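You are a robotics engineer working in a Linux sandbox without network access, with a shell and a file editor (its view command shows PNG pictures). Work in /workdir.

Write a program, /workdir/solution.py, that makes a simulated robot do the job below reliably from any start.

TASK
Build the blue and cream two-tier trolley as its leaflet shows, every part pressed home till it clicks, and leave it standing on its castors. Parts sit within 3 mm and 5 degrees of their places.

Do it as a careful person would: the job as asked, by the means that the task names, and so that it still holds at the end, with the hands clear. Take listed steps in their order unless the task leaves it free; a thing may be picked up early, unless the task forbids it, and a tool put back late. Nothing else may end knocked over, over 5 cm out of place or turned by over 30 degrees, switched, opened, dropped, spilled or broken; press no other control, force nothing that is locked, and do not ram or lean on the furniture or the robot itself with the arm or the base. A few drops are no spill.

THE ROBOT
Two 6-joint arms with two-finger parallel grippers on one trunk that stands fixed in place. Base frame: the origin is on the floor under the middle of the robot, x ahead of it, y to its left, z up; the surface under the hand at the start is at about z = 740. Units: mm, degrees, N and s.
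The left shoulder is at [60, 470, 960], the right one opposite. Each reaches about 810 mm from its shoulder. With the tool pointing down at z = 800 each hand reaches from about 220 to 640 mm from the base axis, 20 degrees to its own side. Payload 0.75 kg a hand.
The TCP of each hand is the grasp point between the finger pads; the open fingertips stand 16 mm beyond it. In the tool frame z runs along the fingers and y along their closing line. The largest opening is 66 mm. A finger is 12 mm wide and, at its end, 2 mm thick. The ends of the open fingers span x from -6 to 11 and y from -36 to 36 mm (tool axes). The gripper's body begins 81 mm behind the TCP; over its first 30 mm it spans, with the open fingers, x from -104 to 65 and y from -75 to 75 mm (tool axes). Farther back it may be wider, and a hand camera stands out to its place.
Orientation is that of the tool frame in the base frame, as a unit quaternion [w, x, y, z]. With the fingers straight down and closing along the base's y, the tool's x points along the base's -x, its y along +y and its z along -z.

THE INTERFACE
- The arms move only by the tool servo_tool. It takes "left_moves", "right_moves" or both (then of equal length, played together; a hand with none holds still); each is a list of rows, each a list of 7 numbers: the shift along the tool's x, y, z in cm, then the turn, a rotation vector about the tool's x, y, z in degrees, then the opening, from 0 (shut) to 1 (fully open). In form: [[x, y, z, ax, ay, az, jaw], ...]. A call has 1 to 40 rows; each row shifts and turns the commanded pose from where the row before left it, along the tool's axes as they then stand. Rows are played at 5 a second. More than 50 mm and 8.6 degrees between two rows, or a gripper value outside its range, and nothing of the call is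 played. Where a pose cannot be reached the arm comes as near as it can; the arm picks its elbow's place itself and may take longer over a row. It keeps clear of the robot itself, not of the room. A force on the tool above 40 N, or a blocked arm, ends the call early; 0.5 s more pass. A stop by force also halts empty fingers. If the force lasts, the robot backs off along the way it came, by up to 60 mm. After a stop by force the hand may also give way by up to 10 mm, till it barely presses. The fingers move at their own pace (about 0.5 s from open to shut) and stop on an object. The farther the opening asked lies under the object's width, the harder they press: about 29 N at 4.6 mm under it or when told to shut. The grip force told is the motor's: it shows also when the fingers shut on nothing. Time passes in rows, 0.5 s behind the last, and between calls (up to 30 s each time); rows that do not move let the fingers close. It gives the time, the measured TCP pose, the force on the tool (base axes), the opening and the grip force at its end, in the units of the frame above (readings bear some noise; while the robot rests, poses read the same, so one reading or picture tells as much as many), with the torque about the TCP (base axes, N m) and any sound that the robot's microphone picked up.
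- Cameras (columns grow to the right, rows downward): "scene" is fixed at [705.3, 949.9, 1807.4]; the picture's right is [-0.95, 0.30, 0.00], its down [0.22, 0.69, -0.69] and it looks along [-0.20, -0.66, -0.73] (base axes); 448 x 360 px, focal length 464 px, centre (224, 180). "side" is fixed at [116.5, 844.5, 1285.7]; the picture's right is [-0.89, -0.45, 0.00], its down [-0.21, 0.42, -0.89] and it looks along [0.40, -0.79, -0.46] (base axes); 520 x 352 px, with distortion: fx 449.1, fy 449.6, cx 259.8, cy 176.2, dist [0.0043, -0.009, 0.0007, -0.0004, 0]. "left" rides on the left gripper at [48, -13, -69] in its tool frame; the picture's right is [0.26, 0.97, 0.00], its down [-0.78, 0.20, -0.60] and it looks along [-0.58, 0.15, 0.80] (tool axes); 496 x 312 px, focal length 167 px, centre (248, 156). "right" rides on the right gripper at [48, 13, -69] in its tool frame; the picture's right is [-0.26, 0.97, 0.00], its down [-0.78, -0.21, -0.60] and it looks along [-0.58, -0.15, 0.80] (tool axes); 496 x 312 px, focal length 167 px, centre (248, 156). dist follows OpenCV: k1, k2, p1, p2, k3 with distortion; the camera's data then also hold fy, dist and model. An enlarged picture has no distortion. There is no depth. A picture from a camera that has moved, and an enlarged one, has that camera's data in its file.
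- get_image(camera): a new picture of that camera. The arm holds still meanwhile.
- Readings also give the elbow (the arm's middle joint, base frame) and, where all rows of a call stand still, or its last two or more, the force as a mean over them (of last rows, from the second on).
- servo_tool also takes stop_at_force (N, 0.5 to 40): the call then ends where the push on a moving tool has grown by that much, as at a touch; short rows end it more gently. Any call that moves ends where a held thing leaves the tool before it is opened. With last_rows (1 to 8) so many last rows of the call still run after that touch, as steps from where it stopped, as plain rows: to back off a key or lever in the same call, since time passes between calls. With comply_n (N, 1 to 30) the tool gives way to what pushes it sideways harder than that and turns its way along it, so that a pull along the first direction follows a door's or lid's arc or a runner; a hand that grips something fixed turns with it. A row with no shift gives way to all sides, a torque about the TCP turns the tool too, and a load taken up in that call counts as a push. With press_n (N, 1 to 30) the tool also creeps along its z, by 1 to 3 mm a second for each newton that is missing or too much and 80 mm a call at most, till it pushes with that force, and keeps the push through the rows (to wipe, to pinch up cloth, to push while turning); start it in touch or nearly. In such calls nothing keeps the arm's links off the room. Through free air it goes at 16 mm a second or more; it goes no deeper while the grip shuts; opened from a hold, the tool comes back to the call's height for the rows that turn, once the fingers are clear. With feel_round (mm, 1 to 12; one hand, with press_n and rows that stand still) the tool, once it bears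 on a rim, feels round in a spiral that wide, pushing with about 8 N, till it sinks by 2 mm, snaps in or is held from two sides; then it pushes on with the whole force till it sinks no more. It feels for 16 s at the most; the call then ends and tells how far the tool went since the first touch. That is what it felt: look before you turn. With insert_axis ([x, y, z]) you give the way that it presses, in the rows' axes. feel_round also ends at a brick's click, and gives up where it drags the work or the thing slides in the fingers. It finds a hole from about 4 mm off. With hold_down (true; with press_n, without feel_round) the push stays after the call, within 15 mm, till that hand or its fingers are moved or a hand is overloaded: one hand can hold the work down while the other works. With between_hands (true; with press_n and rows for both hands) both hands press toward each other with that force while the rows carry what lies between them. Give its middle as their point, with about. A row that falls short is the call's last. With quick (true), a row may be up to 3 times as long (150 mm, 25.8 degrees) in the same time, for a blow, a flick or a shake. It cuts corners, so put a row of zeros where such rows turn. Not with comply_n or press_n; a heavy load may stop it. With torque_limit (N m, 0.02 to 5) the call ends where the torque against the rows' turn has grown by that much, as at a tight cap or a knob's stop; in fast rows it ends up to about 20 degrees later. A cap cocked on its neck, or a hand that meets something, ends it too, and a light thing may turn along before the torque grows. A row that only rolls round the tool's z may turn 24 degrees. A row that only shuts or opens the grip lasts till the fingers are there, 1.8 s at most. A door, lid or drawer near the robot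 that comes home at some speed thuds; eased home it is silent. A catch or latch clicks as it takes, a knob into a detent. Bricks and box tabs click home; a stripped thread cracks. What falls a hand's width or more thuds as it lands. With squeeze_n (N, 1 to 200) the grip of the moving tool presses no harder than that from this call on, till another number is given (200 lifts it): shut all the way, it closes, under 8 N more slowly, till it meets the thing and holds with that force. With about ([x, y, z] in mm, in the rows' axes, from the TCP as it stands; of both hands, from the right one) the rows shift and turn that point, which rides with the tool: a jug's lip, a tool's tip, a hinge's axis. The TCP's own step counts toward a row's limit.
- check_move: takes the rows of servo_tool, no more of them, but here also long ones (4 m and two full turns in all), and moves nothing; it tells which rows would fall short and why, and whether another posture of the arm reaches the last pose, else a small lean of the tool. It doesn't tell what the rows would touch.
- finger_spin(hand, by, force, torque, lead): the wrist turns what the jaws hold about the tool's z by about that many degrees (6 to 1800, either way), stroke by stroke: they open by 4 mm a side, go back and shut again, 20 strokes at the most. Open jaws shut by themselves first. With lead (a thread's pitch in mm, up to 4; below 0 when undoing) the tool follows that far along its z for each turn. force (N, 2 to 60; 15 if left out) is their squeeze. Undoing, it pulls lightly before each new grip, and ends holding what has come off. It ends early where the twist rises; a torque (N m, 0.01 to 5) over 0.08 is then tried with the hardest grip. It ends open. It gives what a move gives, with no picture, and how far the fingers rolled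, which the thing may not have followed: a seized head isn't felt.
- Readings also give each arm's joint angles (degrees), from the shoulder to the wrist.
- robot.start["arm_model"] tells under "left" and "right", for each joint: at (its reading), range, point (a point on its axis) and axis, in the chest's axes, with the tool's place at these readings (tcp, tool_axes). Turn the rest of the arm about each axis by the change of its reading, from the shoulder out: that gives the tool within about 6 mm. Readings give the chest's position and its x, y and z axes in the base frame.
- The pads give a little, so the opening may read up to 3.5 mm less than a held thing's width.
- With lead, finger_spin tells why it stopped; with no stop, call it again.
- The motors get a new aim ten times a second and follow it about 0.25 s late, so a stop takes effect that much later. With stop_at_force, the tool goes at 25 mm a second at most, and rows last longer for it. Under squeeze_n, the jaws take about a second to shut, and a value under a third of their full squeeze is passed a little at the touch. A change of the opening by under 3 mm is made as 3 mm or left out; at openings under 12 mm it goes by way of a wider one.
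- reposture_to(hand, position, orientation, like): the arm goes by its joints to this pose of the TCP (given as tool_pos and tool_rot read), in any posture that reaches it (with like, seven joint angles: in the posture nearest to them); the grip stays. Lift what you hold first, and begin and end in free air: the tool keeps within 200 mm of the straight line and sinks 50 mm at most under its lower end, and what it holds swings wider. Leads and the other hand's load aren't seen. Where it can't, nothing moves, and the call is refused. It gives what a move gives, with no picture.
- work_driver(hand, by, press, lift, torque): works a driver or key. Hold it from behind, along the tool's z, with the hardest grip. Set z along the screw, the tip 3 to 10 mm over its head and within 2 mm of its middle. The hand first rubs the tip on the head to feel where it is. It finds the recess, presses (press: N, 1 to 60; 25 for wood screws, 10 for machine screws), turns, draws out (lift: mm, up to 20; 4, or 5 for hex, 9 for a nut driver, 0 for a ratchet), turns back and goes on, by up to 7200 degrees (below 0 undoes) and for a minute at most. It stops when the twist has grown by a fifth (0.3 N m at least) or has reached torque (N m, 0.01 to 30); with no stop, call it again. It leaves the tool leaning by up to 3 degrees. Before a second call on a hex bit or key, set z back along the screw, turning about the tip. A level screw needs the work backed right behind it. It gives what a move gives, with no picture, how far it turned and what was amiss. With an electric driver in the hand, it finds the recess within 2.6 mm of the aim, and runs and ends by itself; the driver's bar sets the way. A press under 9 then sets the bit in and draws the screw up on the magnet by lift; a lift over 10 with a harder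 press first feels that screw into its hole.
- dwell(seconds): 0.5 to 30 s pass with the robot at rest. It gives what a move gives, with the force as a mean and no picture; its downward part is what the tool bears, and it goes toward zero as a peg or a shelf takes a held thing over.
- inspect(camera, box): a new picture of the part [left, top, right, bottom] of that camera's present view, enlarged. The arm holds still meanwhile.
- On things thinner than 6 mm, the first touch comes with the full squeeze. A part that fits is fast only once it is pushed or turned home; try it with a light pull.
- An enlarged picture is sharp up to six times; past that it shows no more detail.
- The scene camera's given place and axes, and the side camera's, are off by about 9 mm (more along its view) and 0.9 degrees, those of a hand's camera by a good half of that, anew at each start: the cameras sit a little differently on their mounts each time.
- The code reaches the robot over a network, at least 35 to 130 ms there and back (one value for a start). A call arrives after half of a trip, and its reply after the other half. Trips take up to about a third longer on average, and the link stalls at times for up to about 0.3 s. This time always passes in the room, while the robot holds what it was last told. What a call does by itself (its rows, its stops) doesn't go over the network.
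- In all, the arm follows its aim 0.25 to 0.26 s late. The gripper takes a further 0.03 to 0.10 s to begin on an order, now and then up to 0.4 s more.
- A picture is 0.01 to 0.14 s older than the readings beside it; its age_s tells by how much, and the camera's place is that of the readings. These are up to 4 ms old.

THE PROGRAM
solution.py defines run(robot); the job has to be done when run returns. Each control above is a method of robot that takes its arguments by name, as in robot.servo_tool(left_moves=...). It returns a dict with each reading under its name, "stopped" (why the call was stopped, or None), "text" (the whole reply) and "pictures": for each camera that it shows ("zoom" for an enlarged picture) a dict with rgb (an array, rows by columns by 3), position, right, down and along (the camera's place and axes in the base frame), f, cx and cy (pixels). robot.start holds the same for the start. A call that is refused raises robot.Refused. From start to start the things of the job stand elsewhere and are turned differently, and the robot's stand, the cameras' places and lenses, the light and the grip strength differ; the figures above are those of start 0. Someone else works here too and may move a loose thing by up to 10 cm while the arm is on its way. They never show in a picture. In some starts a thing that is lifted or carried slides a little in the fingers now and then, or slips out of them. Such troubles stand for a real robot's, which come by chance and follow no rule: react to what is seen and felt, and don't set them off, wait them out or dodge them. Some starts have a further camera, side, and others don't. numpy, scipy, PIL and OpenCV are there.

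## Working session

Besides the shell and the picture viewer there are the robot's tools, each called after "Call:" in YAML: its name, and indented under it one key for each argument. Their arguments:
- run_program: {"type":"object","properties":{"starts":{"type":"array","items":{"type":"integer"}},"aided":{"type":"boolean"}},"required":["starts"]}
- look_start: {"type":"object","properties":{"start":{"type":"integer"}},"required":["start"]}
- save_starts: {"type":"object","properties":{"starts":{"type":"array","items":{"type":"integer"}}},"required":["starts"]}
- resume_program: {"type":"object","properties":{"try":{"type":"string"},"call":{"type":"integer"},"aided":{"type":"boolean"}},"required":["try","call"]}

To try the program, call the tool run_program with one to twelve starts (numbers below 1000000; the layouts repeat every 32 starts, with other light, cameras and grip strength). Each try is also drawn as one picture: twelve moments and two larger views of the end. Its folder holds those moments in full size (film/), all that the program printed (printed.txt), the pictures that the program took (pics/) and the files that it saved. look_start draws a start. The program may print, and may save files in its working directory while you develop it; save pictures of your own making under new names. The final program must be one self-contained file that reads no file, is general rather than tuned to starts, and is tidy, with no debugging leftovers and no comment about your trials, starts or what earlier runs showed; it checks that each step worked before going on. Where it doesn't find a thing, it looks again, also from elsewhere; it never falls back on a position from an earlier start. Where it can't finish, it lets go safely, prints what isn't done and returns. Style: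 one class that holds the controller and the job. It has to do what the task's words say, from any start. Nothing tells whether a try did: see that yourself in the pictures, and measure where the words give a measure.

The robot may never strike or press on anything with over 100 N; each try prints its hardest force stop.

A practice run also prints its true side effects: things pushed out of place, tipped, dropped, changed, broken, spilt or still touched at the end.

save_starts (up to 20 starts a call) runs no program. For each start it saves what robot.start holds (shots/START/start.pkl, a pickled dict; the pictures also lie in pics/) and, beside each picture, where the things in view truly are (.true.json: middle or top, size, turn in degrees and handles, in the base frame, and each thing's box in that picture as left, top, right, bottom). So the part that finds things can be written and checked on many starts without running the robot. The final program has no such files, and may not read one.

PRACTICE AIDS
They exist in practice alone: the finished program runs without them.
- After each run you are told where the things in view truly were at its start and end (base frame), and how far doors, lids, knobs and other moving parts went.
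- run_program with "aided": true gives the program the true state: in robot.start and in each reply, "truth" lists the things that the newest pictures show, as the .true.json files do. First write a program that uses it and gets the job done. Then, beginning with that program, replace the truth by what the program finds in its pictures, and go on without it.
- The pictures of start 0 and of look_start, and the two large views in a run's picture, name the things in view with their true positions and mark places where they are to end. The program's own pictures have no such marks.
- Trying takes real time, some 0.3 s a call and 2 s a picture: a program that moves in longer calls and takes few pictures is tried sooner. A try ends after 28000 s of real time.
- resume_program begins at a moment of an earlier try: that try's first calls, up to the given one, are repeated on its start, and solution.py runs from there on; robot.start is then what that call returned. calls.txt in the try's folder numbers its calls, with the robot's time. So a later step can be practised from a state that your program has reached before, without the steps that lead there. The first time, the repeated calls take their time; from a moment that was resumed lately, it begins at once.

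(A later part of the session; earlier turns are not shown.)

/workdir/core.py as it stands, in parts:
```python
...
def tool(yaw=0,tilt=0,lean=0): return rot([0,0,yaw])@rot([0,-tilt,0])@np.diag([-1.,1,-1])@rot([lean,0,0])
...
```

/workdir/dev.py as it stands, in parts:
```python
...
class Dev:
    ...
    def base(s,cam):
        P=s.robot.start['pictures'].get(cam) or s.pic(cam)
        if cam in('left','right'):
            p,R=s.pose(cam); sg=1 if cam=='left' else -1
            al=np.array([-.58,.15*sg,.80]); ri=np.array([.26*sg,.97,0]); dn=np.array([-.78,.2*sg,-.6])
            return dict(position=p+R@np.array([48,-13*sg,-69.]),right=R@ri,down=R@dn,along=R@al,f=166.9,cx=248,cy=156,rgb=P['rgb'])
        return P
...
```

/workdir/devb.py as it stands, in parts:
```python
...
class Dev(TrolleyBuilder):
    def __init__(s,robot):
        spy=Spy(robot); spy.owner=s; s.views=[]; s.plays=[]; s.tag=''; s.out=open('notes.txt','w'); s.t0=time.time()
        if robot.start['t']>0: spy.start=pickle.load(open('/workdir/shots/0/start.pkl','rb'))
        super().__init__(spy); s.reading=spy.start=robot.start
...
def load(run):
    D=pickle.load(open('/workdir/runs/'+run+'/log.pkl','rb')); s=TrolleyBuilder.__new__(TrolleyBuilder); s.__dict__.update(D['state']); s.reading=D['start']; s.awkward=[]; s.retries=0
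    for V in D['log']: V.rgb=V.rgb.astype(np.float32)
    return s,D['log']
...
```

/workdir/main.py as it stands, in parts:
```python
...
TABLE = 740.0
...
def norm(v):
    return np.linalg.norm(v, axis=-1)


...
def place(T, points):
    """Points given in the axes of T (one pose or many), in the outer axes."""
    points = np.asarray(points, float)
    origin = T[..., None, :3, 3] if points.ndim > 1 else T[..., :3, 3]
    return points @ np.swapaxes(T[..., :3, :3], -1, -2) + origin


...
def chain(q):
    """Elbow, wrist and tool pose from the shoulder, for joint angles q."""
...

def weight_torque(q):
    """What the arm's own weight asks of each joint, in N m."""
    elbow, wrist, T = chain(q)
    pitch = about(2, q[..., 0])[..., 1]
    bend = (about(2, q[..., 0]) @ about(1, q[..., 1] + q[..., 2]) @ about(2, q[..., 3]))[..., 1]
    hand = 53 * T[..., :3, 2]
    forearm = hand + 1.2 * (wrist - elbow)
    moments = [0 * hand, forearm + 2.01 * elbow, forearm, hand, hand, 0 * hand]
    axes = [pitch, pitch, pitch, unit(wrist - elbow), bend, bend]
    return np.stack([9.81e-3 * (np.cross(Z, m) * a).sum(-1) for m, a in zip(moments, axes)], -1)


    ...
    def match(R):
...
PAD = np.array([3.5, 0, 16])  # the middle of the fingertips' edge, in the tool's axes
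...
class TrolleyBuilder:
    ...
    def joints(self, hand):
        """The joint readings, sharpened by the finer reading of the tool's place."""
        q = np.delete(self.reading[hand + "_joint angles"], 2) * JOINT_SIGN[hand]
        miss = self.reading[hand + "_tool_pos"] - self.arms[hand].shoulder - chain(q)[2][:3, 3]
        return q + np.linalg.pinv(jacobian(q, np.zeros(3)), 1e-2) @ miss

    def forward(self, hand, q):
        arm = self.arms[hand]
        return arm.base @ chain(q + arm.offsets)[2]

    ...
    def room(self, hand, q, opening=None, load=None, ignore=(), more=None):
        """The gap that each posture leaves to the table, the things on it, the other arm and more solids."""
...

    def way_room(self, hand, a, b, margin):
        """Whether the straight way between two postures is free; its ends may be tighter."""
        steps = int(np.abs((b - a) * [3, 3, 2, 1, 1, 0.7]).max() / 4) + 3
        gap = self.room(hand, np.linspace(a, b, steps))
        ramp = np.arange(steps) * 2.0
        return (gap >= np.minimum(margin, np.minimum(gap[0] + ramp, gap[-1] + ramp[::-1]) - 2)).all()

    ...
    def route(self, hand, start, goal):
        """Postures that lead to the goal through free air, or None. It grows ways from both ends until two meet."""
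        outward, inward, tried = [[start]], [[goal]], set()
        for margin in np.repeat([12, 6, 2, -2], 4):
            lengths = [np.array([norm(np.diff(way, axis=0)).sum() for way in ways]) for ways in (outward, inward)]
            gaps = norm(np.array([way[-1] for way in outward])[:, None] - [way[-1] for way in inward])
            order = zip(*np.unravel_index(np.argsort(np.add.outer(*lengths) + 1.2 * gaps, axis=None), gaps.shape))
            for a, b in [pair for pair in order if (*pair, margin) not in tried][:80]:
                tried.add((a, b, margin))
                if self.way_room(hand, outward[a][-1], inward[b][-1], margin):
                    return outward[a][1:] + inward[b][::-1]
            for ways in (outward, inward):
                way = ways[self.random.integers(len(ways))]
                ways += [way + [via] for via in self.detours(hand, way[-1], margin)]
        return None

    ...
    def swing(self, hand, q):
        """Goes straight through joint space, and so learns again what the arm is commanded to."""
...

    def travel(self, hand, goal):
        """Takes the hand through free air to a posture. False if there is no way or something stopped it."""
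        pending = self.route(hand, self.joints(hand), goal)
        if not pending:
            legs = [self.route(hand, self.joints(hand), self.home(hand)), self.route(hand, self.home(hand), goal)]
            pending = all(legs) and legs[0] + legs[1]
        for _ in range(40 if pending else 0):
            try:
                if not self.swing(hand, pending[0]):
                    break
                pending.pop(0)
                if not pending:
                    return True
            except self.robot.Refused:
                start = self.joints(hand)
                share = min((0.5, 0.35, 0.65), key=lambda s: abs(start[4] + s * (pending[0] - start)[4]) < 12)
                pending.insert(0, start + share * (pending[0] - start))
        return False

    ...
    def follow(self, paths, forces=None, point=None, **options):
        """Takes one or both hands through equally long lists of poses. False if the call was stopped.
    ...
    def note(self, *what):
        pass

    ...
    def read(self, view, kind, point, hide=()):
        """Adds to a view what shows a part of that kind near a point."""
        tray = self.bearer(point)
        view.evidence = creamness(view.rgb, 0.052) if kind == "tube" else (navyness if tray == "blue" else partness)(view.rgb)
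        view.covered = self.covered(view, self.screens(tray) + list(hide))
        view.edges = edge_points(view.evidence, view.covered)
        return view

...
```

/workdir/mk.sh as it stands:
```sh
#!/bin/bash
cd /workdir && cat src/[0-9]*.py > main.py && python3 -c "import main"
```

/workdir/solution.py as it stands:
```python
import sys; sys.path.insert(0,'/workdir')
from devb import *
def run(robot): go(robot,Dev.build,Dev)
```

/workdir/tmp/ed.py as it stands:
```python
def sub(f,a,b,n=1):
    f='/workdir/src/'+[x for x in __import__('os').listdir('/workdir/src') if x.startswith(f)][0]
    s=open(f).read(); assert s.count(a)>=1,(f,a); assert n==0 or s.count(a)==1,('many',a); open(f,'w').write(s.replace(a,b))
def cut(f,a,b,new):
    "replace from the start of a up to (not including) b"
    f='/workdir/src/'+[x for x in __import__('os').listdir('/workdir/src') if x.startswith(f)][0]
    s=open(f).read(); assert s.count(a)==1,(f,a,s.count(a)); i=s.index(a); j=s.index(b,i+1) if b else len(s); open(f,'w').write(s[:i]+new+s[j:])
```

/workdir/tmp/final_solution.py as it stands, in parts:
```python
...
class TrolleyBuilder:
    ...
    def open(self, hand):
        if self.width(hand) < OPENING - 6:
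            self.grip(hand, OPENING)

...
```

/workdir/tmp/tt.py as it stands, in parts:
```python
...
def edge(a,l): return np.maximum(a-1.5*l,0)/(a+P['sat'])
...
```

View /workdir/tmp/o.png

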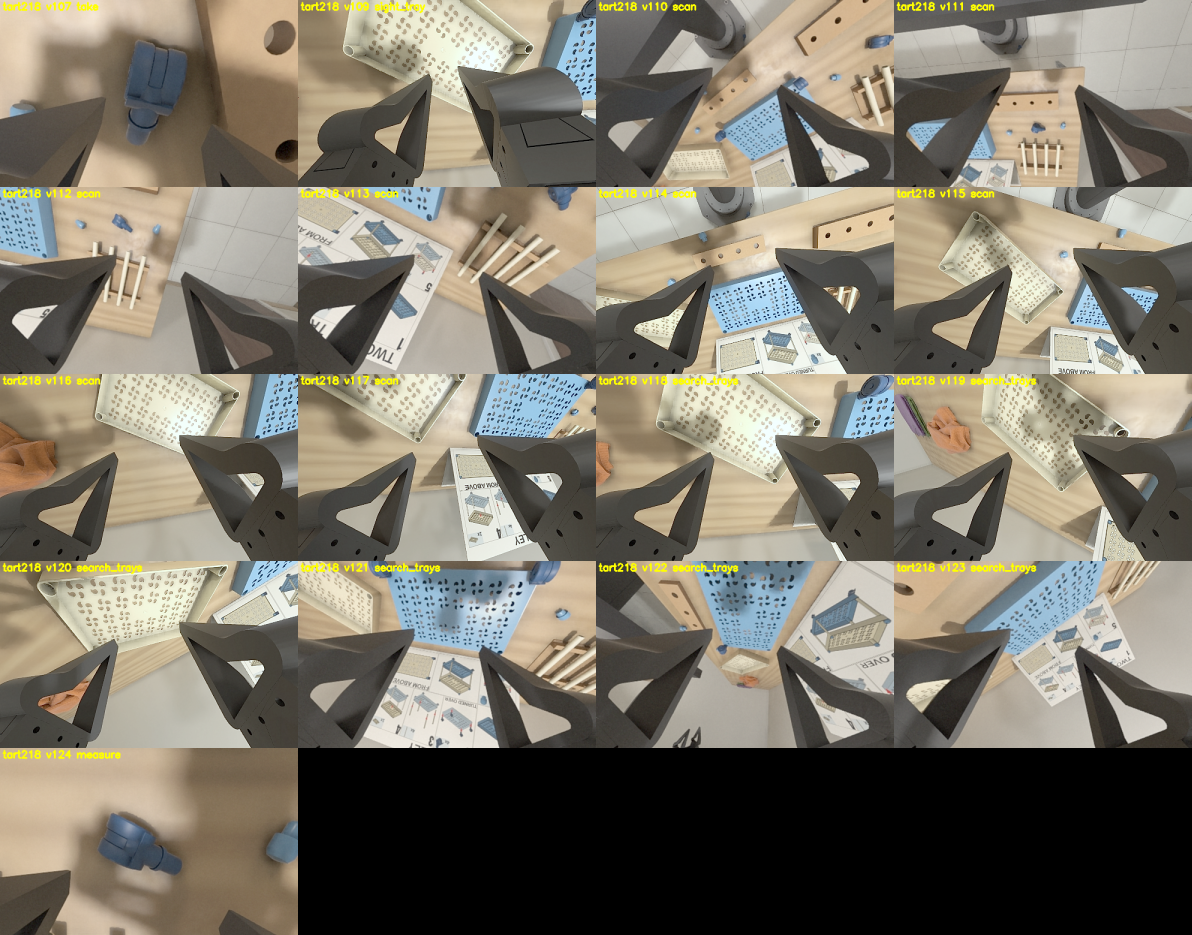

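```bash
cd /workdir && cat > tmp/loss.py <<'E'
from devb import *
import glob,re,os
for f in sorted(glob.glob('/workdir/runs/0[5-9]*/notes.txt')):
    L=open(f).read().split('\n'); front=None
    for i,l in enumerate(L):
        m=re.search(r'\] table (\S+) (\S+)',l)
        if m: front=float(m.group(1)); left=float(m.group(2))
        m=re.match(r'\[(\d+) t(\d+) v\d+\] STOPPED (\S+) stopped \((\w+) hand\): the held thing left',l)
        if m:
            n=int(m.group(1)); run=f.split('/')[-2]; hand=m.group(4)
            took=[x for x in L[:i] if 'took' in x or 'handed' in x][-1]; goal=[x for x in L[:i] if re.search(r'\] (lay|meet|insert|mount|took) ',x)][-1]
            src=[x for x in L[:i] if re.search(r'\] (examine|tube fit) ',x)][-1]
            pos=None
            if os.path.exists(f.replace('notes.txt','log.pkl')):
                try:
                    D=pickle.load(open(f.replace('notes.txt','log.pkl'),'rb')); a=D['state']['arms'][hand]
                    p=next(p for p in D['plays'] if p[0]>n and p[2]==hand); pos=place(a.base@chain(p[3]+a.offsets)[2],PAD).round() if p[0]<=n+3 else None
                except Exception as e: pos=str(e)[:20]
            after=[x.split('] ',1)[1][:42] for x in L[i+1:i+16] if re.search(r'thing None|thud|thing (blue|cream)',x)][:2]
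            print(run,m.group(3)[:5],'front',front,'|',took.split('] ',1)[1][:14],'from',re.findall(r'\[ *[\d.]+ +[-\d.]+ +[\d.]+ *\]',src)[:1],'|',goal.split('] ',1)[1][:28],'| at',pos,after)
E
./py tmp/loss.py
```

```text
052_start3 repos front 260.0 | took wheel [33 from ['[293.51 194.16 755.11]'] | took wheel [33.1, 22.9] | at  ["TEXT ['heard: thud', 'stopped (left hand):"]
053_start2 repos front 248.0 | handed 29.7 [- from ['[405.52 475.22 754.18]'] | insert castor 3 0 11.11 [ 46 | at None ["TEXT ['heard: thud', 'stopped (right hand)"]
055_start33 repos front 252.0 | handed 31.4 [  from ['[396.67 294.03 754.84]'] | insert castor 2 23 27.76 [ 2 | at None ["TEXT ['heard: thud', 'stopped (right hand)"]
059_start71 repos front 248.0 | took cap [16.6 from ['[372.85 -34.36 749.73]'] | lay [433.  340.  746.2] -80. | at [438. 325. 845.] ["TEXT ['heard: thud', 'stopped (left hand):"]
060_start100 repos front 300.0 | took tube [10. from ['[559.38 444.35 762.31]'] | insert tube 0 7 12.63 [-23.7 | at [671. 338. 897.] ["TEXT ['heard: thud', 'stopped (left hand):"]
060_start81 repos front 306.0 | took lump [16. from ['[528.61 -73.37 968.47]'] | lay [ 421.  -270.   746.2] 4 | at None ["TEXT ['heard: thud', 'stops so far: 1, the"]
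075_start195 repos front 258.0 | took wall [1.5 from ['[609.47 472.81 762.21]'] | mount 17.62 [ 53.94  42.11   | at None []
078_start218 repos front 300.0 | took wheel [22 from ['[452.2  243.96 754.53]'] | lay [375.  130.  746.2] 80.0 | at [366. 106. 803.] ["TEXT ['heard: thud']"]
078_start219 repos front 360.0 | took stem [11. from ['[371.81 274.78 752.27]'] | lay [535.  380.  746.2] -100 | at [380. 257. 832.] ['thing None [409.23 243.47 750.  ] 1108 94.']
```

```bash
cd /workdir && cat > tmp/loss2.py <<'E'
from devb import *
import glob,re,os
for f in sorted(glob.glob('/workdir/runs/0[5-9]*/notes.txt')):
    L=open(f).read().split('\n'); front=None
    for i,l in enumerate(L):
        m=re.search(r'\] table (\S+) (\S+)',l)
        if m: front=float(m.group(1))
        if re.search(r'TROUBLE (the load slipped|the \w+ hand lost|the (castor|cap|tube) slipped)',l):
            run=f.split('/')[-2]
            took=[x for x in L[:i] if 'took' in x or 'handed' in x][-1]; goal=[x for x in L[:i] if re.search(r'\] (lay|meet|insert|mount|took|lift) ',x)][-1]
            src=[x for x in L[:i] if re.search(r'\] (examine|tube fit) ',x)][-1]
            after=[x.split('] ',1)[1][:52] for x in L[i+1:i+25] if re.search(r'thing None|thing (blue|cream)|stray|\] tube 0.* 746.2|examine',x)][:2]
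            t=lambda x:int(x.split()[1][1:])
            print(run,'f',int(front or 0),took.split('] ',1)[1][:11],'dt',t(l)-t(took),re.findall(r'\[ *[\d.]+ +[-\d.]+ +[\d.]+ *\]',src)[:1],goal.split('] ',1)[1][:22],'thud'*any('thud' in x for x in L[i-4:i+3]),after)
E
./py tmp/loss2.py
```

```text
053_start2 f 248 handed 29.7 dt 14 ['[405.52 475.22 754.18]'] insert castor 3 0 11.1 thud ['examine castor 0.73 0.81 [400.19 204.72 754.97] [-0.', 'examine cap 0.83 0.92 [374.44 169.33 750.47] [ 0.38 ']
055_start33 f 252 handed 31.4 dt 14 ['[396.67 294.03 754.84]'] insert castor 2 23 27. thud ['examine castor True 1.61 [613.13 -99.53 754.99] [-0.', 'examine castor True 1.91 [ 358.07 -139.1   754.67] [']
055_start41 f 254 took tube [ dt 139 ['[482.36 317.04 746.48]'] lift [0, 0, 0] thud ['tube 0.53 [366.  110.  746.2] -18', 'tube 0.48 [626.  408.  746.2] 0']
056_start36 f 304 handed 30.2 dt 25 ['[ 339.47 -133.5   755.11]'] insert castor 0 6 14.1  ['examine castor True 1.75 [355.22 224.75 752.24] [ 1.']
059_start71 f 248 took cap [1 dt 6 ['[372.85 -34.36 749.73]'] lay [433.  340.  746.2 thud ['examine castor True 1.68 [447.12 256.14 753.02] [-0.', 'examine castor True 1.87 [344.09 122.98 755.55] [0.6']
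060_start100 f 300 took tube [ dt 8 ['[559.38 444.35 762.31]'] insert tube 0 7 12.63  thud ['stray [420.92  75.79 785.04] -113.45 49.05', 'stray [690.75 335.58 751.53] -108.39 9.33']
060_start81 f 306 took stem [ dt 2 ['[473.76 171.67 752.49]'] lift [56, 46, 48]  ['thing None [491.33 171.43 750.  ] 980 62.39', 'examine castor True 1.76 [489.01 171.36 752.8 ] [-0.']
060_start81 f 306 took lump [ dt 6 ['[528.61 -73.37 968.47]'] lay [ 421.  -270.   74 thud []
061_start21 f 304 took stem [ dt 3 ['[350.02  27.09 754.88]'] lift [0, 0, 0]  ['thing None [373.78  11.51 750.  ] 888 88.94', 'examine castor True 1.74 [374.54  10.34 754.95] [-0.']
061_start21 f 304 took stem [ dt 3 ['[560.37 357.67 755.19]'] lift [0, 0, 0]  ['thing None [574.35 398.5  750.  ] 1100 66.6', 'examine castor True 1.89 [572.1  398.56 755.48] [-0.']
061_start23 f 258 took stem [ dt 2 ['[ 338.32 -128.84  755.39]'] lift [0, 0, 0]  ['thing None [ 343.06 -148.62  750.  ] 1092 31.31', 'examine castor True 1.88 [ 342.11 -143.77  754.97] [']
062_start31 f 260 handed 30.3 dt 24 ['[331.25 126.67 754.43]'] insert castor 0 14 12.  ['thing None [515.7 172.8 750. ] 1008 88.0', 'thing blue [413.8 -57.2 784. ] 120 146.02']
062_start55 f 258 handed 28.1 dt 59 ['[373.54 -50.8  749.52]'] insert castor 1 0 15.2  ['thing None [572.82 502.76 750.  ] 1040 80.7', 'thing blue [422.53 -18.8  784.  ] 180 147.06']
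066_start133 f 256 took wall [ dt 3 ['[516.03 322.72 762.33]'] took wall [1.5]  ['examine cap True 1.74 [ 286.27 -293.98  749.48] [0.7']
066_start134 f 254 handed 29.7 dt 32 ['[431.09 305.17 754.73]'] insert castor 2 16 6.0  ['thing None [ 341.31 -296.97  750.  ] 1572 61.28', 'thing blue [570. -41. 784.] 192 158.05']
068_start174 f 252 took wheel  dt 2 ['[390.47 293.74 753.83]'] lift [84, 60, 57]  ['thing None [390.76 339.47 750.  ] 872 71.88', 'examine castor True 1.74 [391.59 338.83 754.44] [0.0']
069_start156 f 204 took wall [ dt 4 ['[516.54 310.31 762.38]'] took wall [1.6]  ['examine cap True 1.87 [ 528.61 -346.26  749.22] [ 0.']
069_start157 f 256 took wall [ dt 2 ['[525.13 337.32 762.3 ]'] took wall [1.6]  ['examine cap True 1.84 [ 553.83 -250.27  749.67] [ 0.']
072_start158 f 304 took tube [ dt 25 ['[619.19 383.35 762.23]'] insert tube 1 7 12.49   ['tube 0.83 [502.  312.  746.2] -60']
072_start167 f 250 took stem [ dt 3 ['[296.88 161.85 750.04]'] lift [0, 0, 0]  ['thing None [273.12 111.45 750.  ] 1240 67.16', 'thing blue [402.76 -58.08 784.  ] 284 167.67']
074_start183 f 258 took stem [ dt 2 ['[337.22 191.5  754.6 ]'] lift [0, 0, 0]  ['thing None [342.34 192.96 750.  ] 876 52.92', 'examine castor True 1.74 [343.76 190.91 755.59] [-0.']
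074_start186 f 298 took tube [ dt 23 ['[652.64 374.2  762.27]'] insert tube 1 6 11.18   ['tube 0.72 [506.  294.  746.2] 60']
075_start195 f 258 took wall [ dt 61 ['[609.47 472.81 762.21]'] mount 17.62 [ 53.94  4  ['examine cap True 1.83 [ 276.   -142.96  749.37] [-0.']
078_start218 f 300 took wheel  dt 6 ['[452.2  243.96 754.53]'] lay [375.  130.  746.2 thud ['examine castor True 1.87 [498.6  354.48 754.42] [-0.', 'examine castor True 1.91 [375.16 130.53 754.81] [0.4']
078_start219 f 360 took stem [ dt 4 ['[371.81 274.78 752.27]'] lay [535.  380.  746.2  ['thing None [409.23 243.47 750.  ] 1108 94.47', 'examine castor True 1.63 [406.51 247.46 752.74] [-0.']
```

```bash
cd /workdir && ./py - <<'E'
from ed import *
sub('50','''    def way_room(self, hand, a, b, margin):
        """Whether the straight way between two postures is free; its ends may be tighter."""
        steps = int(np.abs((b - a) * [3, 3, 2, 1, 1, 0.7]).max() / 4) + 3
        gap = self.room(hand, np.linspace(a, b, steps))
        ramp = np.arange(steps) * 2.0
''','''    def way_room(self, hand, a, b, margin):
        """Whether the straight way between two postures is free; its ends may be tighter."""
        gap = self.room(hand, joint_way(a, b))
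        ramp = np.arange(len(gap)) * 2.0
''')
sub('10','''def weight_torque(q):''','''def joint_way(a, b):
    """Postures on the straight way between two, a centimetre or two apart at the tool."""
    return np.linspace(a, b, int(np.abs((b - a) * [3, 3, 2, 1, 1, 0.7]).max() / 4) + 3)


def weight_torque(q):''')
sub('50','''        """Postures that lead to the goal through free air, or None. It grows ways from both ends until two meet."""
        outward, inward, tried = [[start]], [[goal]], set()
        for margin in np.repeat([12, 6, 2, -2], 4):
            lengths = [np.array([norm(np.diff(way, axis=0)).sum() for way in ways]) for ways in (outward, inward)]
''','''        """Postures that lead to the goal through free air, or None. It grows ways from both ends until two meet."""
        def length(way):
            """With a load, a way counts as longer where it comes near the table's edge."""
            inland = self.inland(self.forward(hand, np.array(way))[:, :3, 3]).min() if self.arms[hand].hold else np.inf
            return norm(np.diff(way, axis=0)).sum() + 2 * max(120 - inland, 0)

        outward, inward, tried = [[start]], [[goal]], set()
        for margin in np.repeat([12, 6, 2, -2], 4):
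            lengths = [np.array([length(way) for way in ways]) for ways in (outward, inward)]
''')
sub('50','''    def travel(self, hand, goal):
''','''    def walk(self, hand, goal):
        """Carries a load at a gentle pace straight to a posture, if the wrist stays bent on the way. False if stopped."""
        q = joint_way(self.joints(hand), goal)
        self.note("walk", len(q), np.abs(q[:, 4]).min(), self.inland(self.forward(hand, q)[:, :3, 3])[[0, -1]], self.inland(self.forward(hand, q)[:, :3, 3]).min(), self.forward(hand, q)[:, 2, 3].max() - TABLE)
        return np.abs(q[:, 4]).min() < 15 or self.follow({hand: self.forward(hand, q[1:])})

    def travel(self, hand, goal):
''')
sub('50','''                if not self.swing(hand, pending[0]):
                    break
''','''                if self.arms[hand].hold and not self.walk(hand, pending[0]) or not self.swing(hand, pending[0]):
                    break
''')
E
./mk.sh && grep -n "self.travel(" src/*.py | cut -c1-170; cat final.py | head -40
```

```text
src/50_control.py:211:                self.travel(hand, self.home(hand))
src/50_control.py:367:            if self.travel(hand, q):
src/60_survey.py:28:            if len(q) and self.travel(hand, q[0]):
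src/70_handle.py:14:        self.expect(self.travel(hand, posture) and self.laden(hand), f"the {hand} hand lost its load or met something")
src/70_handle.py:20:        self.expect(self.travel(way.hand, way.q[0]), "the arm met something")
src/70_handle.py:149:        self.expect(way and self.travel(hand, way.q[0]), "the hands can't meet")
src/70_handle.py:301:            self.expect(self.travel(hand, way.q[0]) and self.settle(hand, way.poses[1], PAD, 1), "the hand met something")
src/70_handle.py:588:            self.expect(way and self.travel(hand, way.q[0]), "the tray's wall can't be reached")
"""main.py -> final program (dev-only lines removed)"""
import ast,sys,re
src=open('/workdir/main.py').read()
tree=ast.parse(src); drop=set()
for n in ast.walk(tree):
    if isinstance(n,ast.Expr) and isinstance(n.value,ast.Call) and isinstance(n.value.func,ast.Attribute) and n.value.func.attr in('note','mark'):
        drop|=set(range(n.lineno,n.end_lineno+1))
    if isinstance(n,ast.FunctionDef) and n.name=='note':
        drop|=set(range(n.lineno,n.end_lineno+2))
lines=[l for i,l in enumerate(src.split('\n'),1) if i not in drop and not l.rstrip().endswith('# note')]
out='\n'.join(lines).replace(' or self.always_watch','')
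out=re.sub(r'\n\n\n+(    )',r'\n\n\1',out)
out=re.sub(r'\n+def run\(robot\)','\n\n\ndef run(robot)',out)
compile(out,'solution','exec')
assert 'note' not in re.sub(r'""".*?"""','',out,flags=re.S), 'note left'
open(sys.argv[1] if len(sys.argv)>1 else '/workdir/solution.py','w').write(out)
print(len(out.split('\n')),'lines, longest',max(map(len,out.split('\n'))))
```

```bash
cd /workdir && ls && cat mk.sh && head -50 solution.py && wc -l src/*.py
```

```text
__pycache__
core.py
core3.py
dev.py
devb.py
final.py
main.py
main_053.py
main_057.py
mk.sh
mont.py
pics
py
rep.sh
runs
shots
show.py
sil.py
sims.sh
solution.py
src
src_052
src_053
src_055
src_057
src_058
src_061
src_062
src_065
src_066
src_067
src_068
src_070
src_073
src_074
src_075
start0
tmp
truth.py
vis0.py
#!/bin/bash
cd /workdir && cat src/[0-9]*.py > main.py && python3 -c "import main"
import sys; sys.path.insert(0,'/workdir')
from devb import *
def run(robot): go(robot,Dev.build,Dev)
   244 src/10_math.py
   131 src/20_pattern.py
   471 src/30_parts.py
   377 src/50_control.py
   503 src/60_survey.py
   899 src/70_handle.py
     3 src/90_run.py
  2628 total
```

```bash
cd /workdir && cat src/50_control.py
```

```text
class TrolleyBuilder:
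    """The controller of both arms and the job."""

    def __init__(self, robot):
        self.robot, self.reading = robot, robot.start
        self.arms = {hand: Record(
            shoulder=np.add(robot.start["arm_model"][hand]["point"][1], robot.start["chest position"]),
            offsets=np.zeros(6), base=np.eye(4), eye=camera_mount(hand), command=None, sense=np.ones(6),
            opening=OPENING, hold=None, inside=None, escape=None, load=NO_LOAD,
            gain=np.ones(3, np.float32)) for hand in HANDS}
        self.focal = robot.start["pictures"]["left"]["f"]
        self.solids, self.trays, self.parts = {"platform": box(np.eye(4), PLATFORM)}, {}, {}
        self.fitted = {kind: set() for kind in SHAPES}
        for hand, arm in self.arms.items():
            arm.base = shift(arm.shoulder)
            self.solids[hand] = box(shift(arm.shoulder - 100 * Z), [200, 200, 260])
        self.snaps, self.stacked, self.site = 0, False, None
        self.front, self.left, self.spots = None, None, None  # the table's edges, and places well within them
        self.relays, self.awkward = [], []  # where parts were laid down, and where they could not be reached
        self.misses = []  # where a hold failed, and which
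        self.lay_bys = []  # where the trolley has been rolled to look under it
        self.random, self.retries = np.random.default_rng(0), 0

    @staticmethod
    def expect(condition, trouble):
        if not condition:
            raise RuntimeError(trouble)

    # ------------------------------------------------------------ readings and kinematics

    def call(self, control, **arguments):
        self.reading = getattr(self.robot, control)(**arguments)
        for line in self.reading["text"].splitlines():
            if line.startswith("heard"):
                self.snaps += line.count("snap") + line.count("click") - line.count("pop")
        return not self.reading["stopped"]

    def joints(self, hand):
        """The joint readings, sharpened by the finer reading of the tool's place."""
        q = np.delete(self.reading[hand + "_joint angles"], 2) * JOINT_SIGN[hand]
        miss = self.reading[hand + "_tool_pos"] - self.arms[hand].shoulder - chain(q)[2][:3, 3]
        return q + np.linalg.pinv(jacobian(q, np.zeros(3)), 1e-2) @ miss

    def forward(self, hand, q):
        arm = self.arms[hand]
        return arm.base @ chain(q + arm.offsets)[2]

    def pose(self, hand):
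        return self.forward(hand, self.joints(hand))

    def width(self, hand):
        return self.reading[hand + "_grip_width"]

    def inverse(self, hand, T, near=None):
        """Joint angles for tool poses, with the wrist nearest to a posture; nan where there are none."""
        arm = self.arms[hand]
        near = self.joints(hand) if near is None else near
        both = np.array([unchain(inv(arm.base) @ T, flip) - arm.offsets for flip in (1, -1)])
        both[~allowed(both)] = np.nan
        way = np.nan_to_num(np.abs(both - near).sum(-1), nan=np.inf)
        return np.where((way[0] <= way[1])[..., None], both[0], both[1])

    # ------------------------------------------------------------ room

    def body(self, hand, q, opening=None, load=None):
        """Centres and radii of the spheres that cover the forearm, the hand and its load."""
        arm = self.arms[hand]
        spheres = np.r_[hand_spheres(hand, self.width(hand) if opening is None else opening),
                        arm.load if load is None else load]
        elbow, wrist, T = chain(q + arm.offsets)
        along = np.linspace(0, 1, 7)[:, None]
        forearm = place(arm.base, wrist[..., None, :] * (1 - along) + elbow[..., None, :] * along)
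        return (np.concatenate([place(arm.base @ T, spheres[:, :3]), forearm], -2),
                np.r_[spheres[:, 3], np.full(7, 45)])

    def room(self, hand, q, opening=None, load=None, ignore=(), more=None):
        """The gap that each posture leaves to the table, the things on it, the other arm and more solids."""
        gap = np.full(len(q), -np.inf)
        valid = ~np.isnan(q).any(-1)
        if not valid.any():
            return gap
        centres, radii = self.body(hand, q[valid], opening, load)
        least = np.full(centres.shape[:2], 100.0) if "table" in ignore else centres[..., 2] - TABLE + 3
        low, high = centres.min(0), centres.max(0)
        for name, solid in {**self.solids, **(more or {})}.items():
            close = box_distance(solid, (low + high) / 2) - norm(high - low) / 2 - radii < 30
            if name not in ignore and close.any():
                least[:, close] = np.minimum(least[:, close], box_distance(solid, centres[:, close]))
        if "arm" not in ignore:
            others, sizes = self.body(OTHER[hand], self.joints(OTHER[hand]))
            apart, index = cKDTree(others).query(centres[:, ::3], distance_upper_bound=150)
            least[:, ::3] = np.minimum(least[:, ::3], apart - np.r_[sizes, 0][index] - 25)
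        gap[valid] = np.minimum((least - radii).min(-1), 30)
        return gap

    def way_room(self, hand, a, b, margin):
        """Whether the straight way between two postures is free; its ends may be tighter."""
        gap = self.room(hand, joint_way(a, b))
        ramp = np.arange(len(gap)) * 2.0
        return (gap >= np.minimum(margin, np.minimum(gap[0] + ramp, gap[-1] + ramp[::-1]) - 2)).all()

    def detours(self, hand, q, margin):
        """Postures in free air that the arm can go to straight from q."""
        T = self.forward(hand, q)
        x, y, z, back = grid((0, -50), (0, 70 * SIDE[hand]), (0, 50, 140), (0, 90))[:, 1:]
        moves = frame(p=np.c_[x, y, z]) @ T @ shift(-np.outer(back, Z))
        if margin < 10:
            shifts, turns = self.random.normal(size=(2, 30, 3))
            moves = np.r_[moves, shift(35 * shifts) @ T @ frame(rot(10 * turns))]
        options = np.r_[self.inverse(hand, moves, q), [self.home(hand)],
                        q + self.random.normal(size=(20, 6)) * [15, 15, 15, 20, 25, 20] - [0, 20, 0, 0, 0, 0]]
        options = options[allowed(options) & (np.abs(options[:, 4]) > 10) & (self.room(hand, options) > margin / 2)]
        return [via for via in options if self.way_room(hand, q, via, margin)]

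    def route(self, hand, start, goal):
        """Postures that lead to the goal through free air, or None. It grows ways from both ends until two meet."""
        def length(way):
            """With a load, a way counts as longer where it comes near the table's edge."""
            inland = self.inland(self.forward(hand, np.array(way))[:, :3, 3]).min() if self.arms[hand].hold else np.inf
            return norm(np.diff(way, axis=0)).sum() + 2 * max(120 - inland, 0)

        outward, inward, tried = [[start]], [[goal]], set()
        for margin in np.repeat([12, 6, 2, -2], 4):
            lengths = [np.array([length(way) for way in ways]) for ways in (outward, inward)]
            gaps = norm(np.array([way[-1] for way in outward])[:, None] - [way[-1] for way in inward])
            order = zip(*np.unravel_index(np.argsort(np.add.outer(*lengths) + 1.2 * gaps, axis=None), gaps.shape))
            for a, b in [pair for pair in order if (*pair, margin) not in tried][:80]:
                tried.add((a, b, margin))
                if self.way_room(hand, outward[a][-1], inward[b][-1], margin):
                    return outward[a][1:] + inward[b][::-1]
            for ways in (outward, inward):
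                way = ways[self.random.integers(len(ways))]
                ways += [way + [via] for via in self.detours(hand, way[-1], margin)]
        return None

    def effort(self, hand, ways):
        """The strain of following each way, a row of tool poses, with the better bend of the wrist."""
        arm = self.arms[hand]
        return np.min([strain(unchain(inv(arm.base) @ ways, flip) - arm.offsets).max(-1) for flip in (1, -1)], 0)

    def plan(self, hand, ways, cost=0, margin=0, **room):
        """The best of several ways, each a row of tool poses, that the arm can follow; or None.

        The more often a step has failed, the more chance has a say.
        """
        arm = self.arms[hand]
        q = np.concatenate([unchain(inv(arm.base) @ ways, flip) - arm.offsets for flip in (1, -1)])
        cost = (np.tile(cost + 7 * self.retries * self.random.random(len(ways)), 2) + strain(q).max(1)
                + 0.02 * np.abs(q[:, 0] - self.joints(hand)).sum(1))
        cost[np.isnan(cost) | (np.abs(q - np.roll(q, 1, 1))[:, 1:] > 50).any((1, 2))] = np.inf
        order, best = np.argsort(cost)[:np.isfinite(cost).sum()], None
        for some in np.array_split(order, len(order) * q.shape[1] // 150 + 1):
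            if len(some) == 0 or (best and cost[some[0]] > best.cost):
                break
            gap = self.room(hand, q[some].reshape(-1, 6), **room).reshape(len(some), -1) - margin
            tight = 20 * np.exp(-np.abs(gap.min(1)) / 3) + 20 * np.exp(-np.abs(gap[:, 0]) / 5)
            total = np.where(gap.min(1) > 0, cost[some] + tight, np.inf)
            i = some[total.argmin()]
            if total.min() < (best.cost if best else np.inf):
                best = Record(hand=hand, index=i % len(ways), poses=ways[i % len(ways)], q=q[i], cost=total.min())
        return best

    # ------------------------------------------------------------ motion

    @staticmethod
    def home(hand):
        return np.array([-15.0 * SIDE[hand], -25, 105, 0, 85, 0])

    def swing(self, hand, q):
        """Goes straight through joint space, and so learns again what the arm is commanded to."""
        arm = self.arms[hand]
        sense = np.tanh((q - self.joints(hand)) / 0.3)
        command = command_for(q, sense)
        T = chain(command)[2]
        done = self.call("reposture_to", hand=hand, position=(T[:3, 3] + arm.shoulder).tolist(),
                         orientation=np.roll(Rotation.from_matrix(T[:3, :3]).as_quat(), 1).tolist(),
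                         like=np.insert(command * JOINT_SIGN[hand], 2, 0).tolist())
        arm.command, arm.sense = command if done else None, sense
        return done

    def walk(self, hand, goal):
        """Carries a load at a gentle pace straight to a posture, if the wrist stays bent on the way. False if stopped."""
        q = joint_way(self.joints(hand), goal)
        self.note("walk", len(q), np.abs(q[:, 4]).min(), self.inland(self.forward(hand, q)[:, :3, 3])[[0, -1]], self.inland(self.forward(hand, q)[:, :3, 3]).min(), self.forward(hand, q)[:, 2, 3].max() - TABLE)
        return np.abs(q[:, 4]).min() < 15 or self.follow({hand: self.forward(hand, q[1:])})

    def travel(self, hand, goal):
        """Takes the hand through free air to a posture. False if there is no way or something stopped it."""
        pending = self.route(hand, self.joints(hand), goal)
        if not pending:
            legs = [self.route(hand, self.joints(hand), self.home(hand)), self.route(hand, self.home(hand), goal)]
            pending = all(legs) and legs[0] + legs[1]
        for _ in range(40 if pending else 0):
            try:
                if self.arms[hand].hold and not self.walk(hand, pending[0]) or not self.swing(hand, pending[0]):
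                    break
                pending.pop(0)
                if not pending:
                    return True
            except self.robot.Refused:
                start = self.joints(hand)
                share = min((0.5, 0.35, 0.65), key=lambda s: abs(start[4] + s * (pending[0] - start)[4]) < 12)
                pending.insert(0, start + share * (pending[0] - start))
        return False

    def park(self, *hands):
        """Takes the hands out of the way; if one is hemmed in, it goes after the other."""
        for hand in hands * 2:
            if np.abs(self.joints(hand) - self.home(hand)).max() > 5:
                self.travel(hand, self.home(hand))
        self.expect(all(np.abs(self.joints(hand) - self.home(hand)).max() < 10 for hand in hands), "an arm is hemmed in")

    def play(self, commands, **options):
        """Plays equally long lists of joint commands, each from the arm's present one. False if stopped."""
        q = np.array([[self.arms[hand].command, *commands[hand]] for hand in commands])
        needed = np.r_[True, (np.abs(np.diff(q, axis=1))[..., :3] > 0.1).any((0, 2))] | (np.arange(q.shape[1]) % 2 == 0)
        needed[-1] = True
        aims = chain(q[:, needed])[2]
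        steps = inv(aims[:, :-1]) @ aims[:, 1:]
        turns = norm(rotvec(steps[..., :3, :3].reshape(-1, 3, 3))).reshape(steps.shape[:2])
        parts = np.maximum(turns / 5, norm(steps[..., :3, 3]) / 25).max(0).astype(int) + 1
        rows = {}
        for hand, moves in zip(commands, steps):
            pieces = [np.r_[[np.eye(4)], between(np.eye(4), move, n)] for move, n in zip(moves, parts)]
            moves = np.concatenate([inv(p[:-1]) @ p[1:] for p in pieces] + [[np.eye(4)] * 2])
            rows[hand] = np.c_[moves[:, :3, 3] / 10, rotvec(moves[:, :3, :3]),
                               np.full(len(moves), self.arms[hand].opening / OPENING)].tolist()
        done = all(self.call("servo_tool", **{h + "_moves": rows[h][first:first + 40] for h in rows}, **options)
                   for first in range(0, parts.sum() + 2, 40))
        for hand in commands:
            self.arms[hand].command = commands[hand][-1] if done else None
        return done

    def follow(self, paths, forces=None, point=None, **options):
        """Takes one or both hands through equally long lists of poses. False if the call was stopped.

        With forces, a point of the tool exerts one of them at each pose. Wherever a joint turns round,
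        a row of its own first takes up the joint's friction. Poses beyond the reach are drawn in.
        """
        commands = {}
        for hand, poses in paths.items():
            arm, q = self.arms[hand], self.joints(hand)
            if arm.command is None:
                self.swing(hand, q)
            last, drift = arm.command, np.clip(arm.command - command_for(q, arm.sense), -1.5, 1.5)
            commands[hand] = []
            for i, T in enumerate(inv(arm.base) @ poses):
                wrist = place(T, -HAND * Z)
                T = shift(unit(wrist) * min(REACH - norm(wrist), 0)) @ T
                goal = min((unchain(T, flip) - arm.offsets for flip in (1, -1)), key=lambda g: np.abs(g - q).sum())
                sense = np.where(np.abs(goal - q) > STILL, np.sign(goal - q), arm.sense)
                load = 0 if forces is None else torques(goal + arm.offsets, point, forces[i])
                before, after = command_for(goal, arm.sense, load) + drift, command_for(goal, sense, load) + drift
                commands[hand] += [last + after - before, after]
                last, q, arm.sense = after, goal, sense
        return self.play(commands, **options)

    def glide(self, goals, step=10, **options):
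        """Moves one or both hands along straight lines, by about step mm a row."""
        ways = [inv(self.pose(hand)) @ T for hand, T in goals.items()]
        n = int(max(max(norm(T[:3, 3]) / step, norm(rotvec(T[:3, :3])) / 4) for T in ways)) + 1
        return self.follow({hand: between(self.pose(hand), T, n) for hand, T in goals.items()}, **options)

    def eased(self, hand, T, point, weights):
        """A pose that brings a point of the tool to its place at T, and spares the stiff joints a reversal.

        The weights tell how many mm a degree about each of the tool's axes is worth.
        """
        q = self.joints(hand)
        moves = inv(self.pose(hand)) @ np.r_[self.forward(hand, q + 0.01 * np.eye(6)), [T]]
        effects = np.c_[place(moves, point) - point, rotvec(moves[:, :3, :3]) * weights]
        options = []
        for free in product((1, 0), repeat=3):
            J = effects[:6].T / 0.01 * [*free, 1, 1, 1]
            change = np.linalg.solve(J.T @ J + 0.02 * np.eye(6), J.T @ effects[6])
            turned = (change * self.arms[hand].sense < -STILL)[:3]
            options.append((norm(J @ change - effects[6]) ** 2 + turned @ [0.4, 1.2, 1.2], change))
        return self.forward(hand, q + min(options, key=lambda option: option[0])[1])

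    def settle(self, hand, T, point=np.zeros(3), tolerance=0.4, weights=0.6):
        """Glides to a pose and corrects what is left over, unless something holds it up. False if it doesn't get there."""
        def miss():
            left = inv(T) @ self.pose(hand)
            return np.hypot(norm(place(left, point) - point), weights / 2 * norm(rotvec(left[:3, :3])))

        arm = self.arms[hand]
        if miss() > 4 and not self.glide({hand: T}, 6, comply_n=30):
            return False
        for limit in [tolerance] * 5 + [2.5] * 3:
            if arm.command is not None and np.abs(arm.command - command_for(self.joints(hand), arm.sense))[:3].max() > 1.1:
                self.note("held up", miss())
                return miss() < 3
            if not limit < miss() < 25:
                break
            if not self.follow({hand: [self.eased(hand, T, point, weights)]}, comply_n=30):
                return False
        return miss() < 5

    def grip(self, hands, opening, squeeze=200):
        """Opens or shuts the fingers of a hand, or of several, to an opening in mm and with at most that force."""
        hands = [hands] if hands in HANDS else hands
        for hand in hands:
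            self.arms[hand].opening = opening
        self.call("servo_tool", **{h + "_moves": [[0] * 6 + [opening / OPENING]] * 2 for h in hands}, squeeze_n=squeeze)

    # ------------------------------------------------------------ looking

    def picture(self, hand, target=None, size=None):
        """A picture from a hand; with a target, enlarged to take in size mm around it."""
        self.call("dwell", seconds=0.5)
        q = self.joints(hand)
        T = self.forward(hand, q) @ self.arms[hand].eye
        if target is None:
            reply = self.robot.get_image(camera=hand)
        else:
            p = place(inv(T), target)
            half = IMAGE_SIZE / 2 * np.clip(size * self.focal / p[2] / IMAGE_SIZE[1], 1 / 6, 1)
            middle = np.clip(IMAGE_SIZE / 2 + self.focal * p[:2] / p[2], half, IMAGE_SIZE - half)
            reply = self.robot.inspect(camera=hand, box=[int(v) for v in (*middle - half, *middle + half)])
        shot = reply["pictures"][hand if target is None else "zoom"]
        return Record(rgb=shot["rgb"] * self.arms[hand].gain, f=shot["f"], centre=np.array([shot["cx"], shot["cy"]]),
                      T=T, q=q, hand=hand, fingers=[(self.pose(each), self.width(each)) for each in HANDS])

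    def covered(self, view, names=()):
        """The pixels that show a finger or one of the named solids."""
        mask = np.zeros(view.rgb.shape[:2], np.uint8)
        for (tool, opening), side, sections in product(view.fingers, (1, -1), zip(FINGER, FINGER[1:])):
            ends = [[x, side * (opening / 2 + y), z] for z, *span, thick in sections for x, y in product(span, (-1, thick))]
            shade(mask, view, place(tool, ends), 27)
        for name in set(names) & set(self.solids):
            shade(mask, view, corners(self.solids[name], 1), 40)
        return mask > 0

    def hidden(self, hand, eyes, target, ignore=()):
        """Whether a solid or the other hand stands between each eye and the target."""
        way = unit(eyes - target)[:, None] * np.arange(10, 150, 5)[:, None] + target
        centres, radii = self.body(OTHER[hand], self.joints(OTHER[hand]), load=NO_LOAD)
        blocked = (norm(way[:, :, None] - centres) < radii).any((1, 2))
        for name, solid in self.solids.items():
            if name not in ignore:
                blocked |= (box_distance(solid, way) < 4).any(1)
        return blocked

    def viewpoints(self, hand, target, distance, direction=Z, ignore=(), avoid=()):
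        """Yields free postures whose camera sees the target from about that direction and distance."""
        arm = self.arms[hand]
        bearing = heading(target - arm.shoulder)
        yaw, tilt, roll, far = grid(range(-90, 91, 30), (-30, -15, 0, 15, 30, 45, 60), (-60, -30, 0, 30, 60),
                                    (1, 1.3, 1.7))
        R = pointing(bearing + yaw, tilt, roll)
        sight = R @ unit([26, -6 * SIDE[hand], 16] - arm.eye[:3, 3])  # past the fingertips
        eyes = target - sight * (distance * far)[:, None]
        q = self.inverse(hand, frame(R, eyes - R @ arm.eye[:3, 3]))
        cost = (np.degrees(np.arccos(np.clip(-sight @ unit(direction), -1, 1))) + 50 * (far - 1)
                + 0.04 * np.abs(q - self.joints(hand)).sum(1) + 0.08 * np.abs(q[:, 3]) + 200 * (np.abs(q[:, 4]) < 15))
        for view in avoid:
            cost += 90 * np.clip(1 - norm(unit(view.T[:3, 3] - target) + sight) / 0.65, 0, 1)
        order = np.argsort(cost)[:np.isfinite(cost).sum()]
        for some in np.array_split(order, len(order) // 40 + 1):
            good = some[(self.room(hand, q[some]) > 20) & ~self.hidden(hand, eyes[some], target, ignore)]
            yield from q[good[:1]]

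    def look(self, hand, target, distance, size=None, **wishes):
        """Goes to a viewpoint and takes a picture there; None if it gets to none."""
        for _, q in zip(range(3), self.viewpoints(hand, np.asarray(target, float), distance, **wishes)):
            if self.travel(hand, q):
                return self.picture(hand, target if size else None, size)
        return None

    def look_round(self, count, hand, target, distance, size=None, **wishes):
        """Up to so many pictures of a target, from different sides."""
        views = []
        for _ in range(count):
            view = self.look(hand, target, distance, size, avoid=views, **wishes)
            views += [view] if view else []
        return views
```

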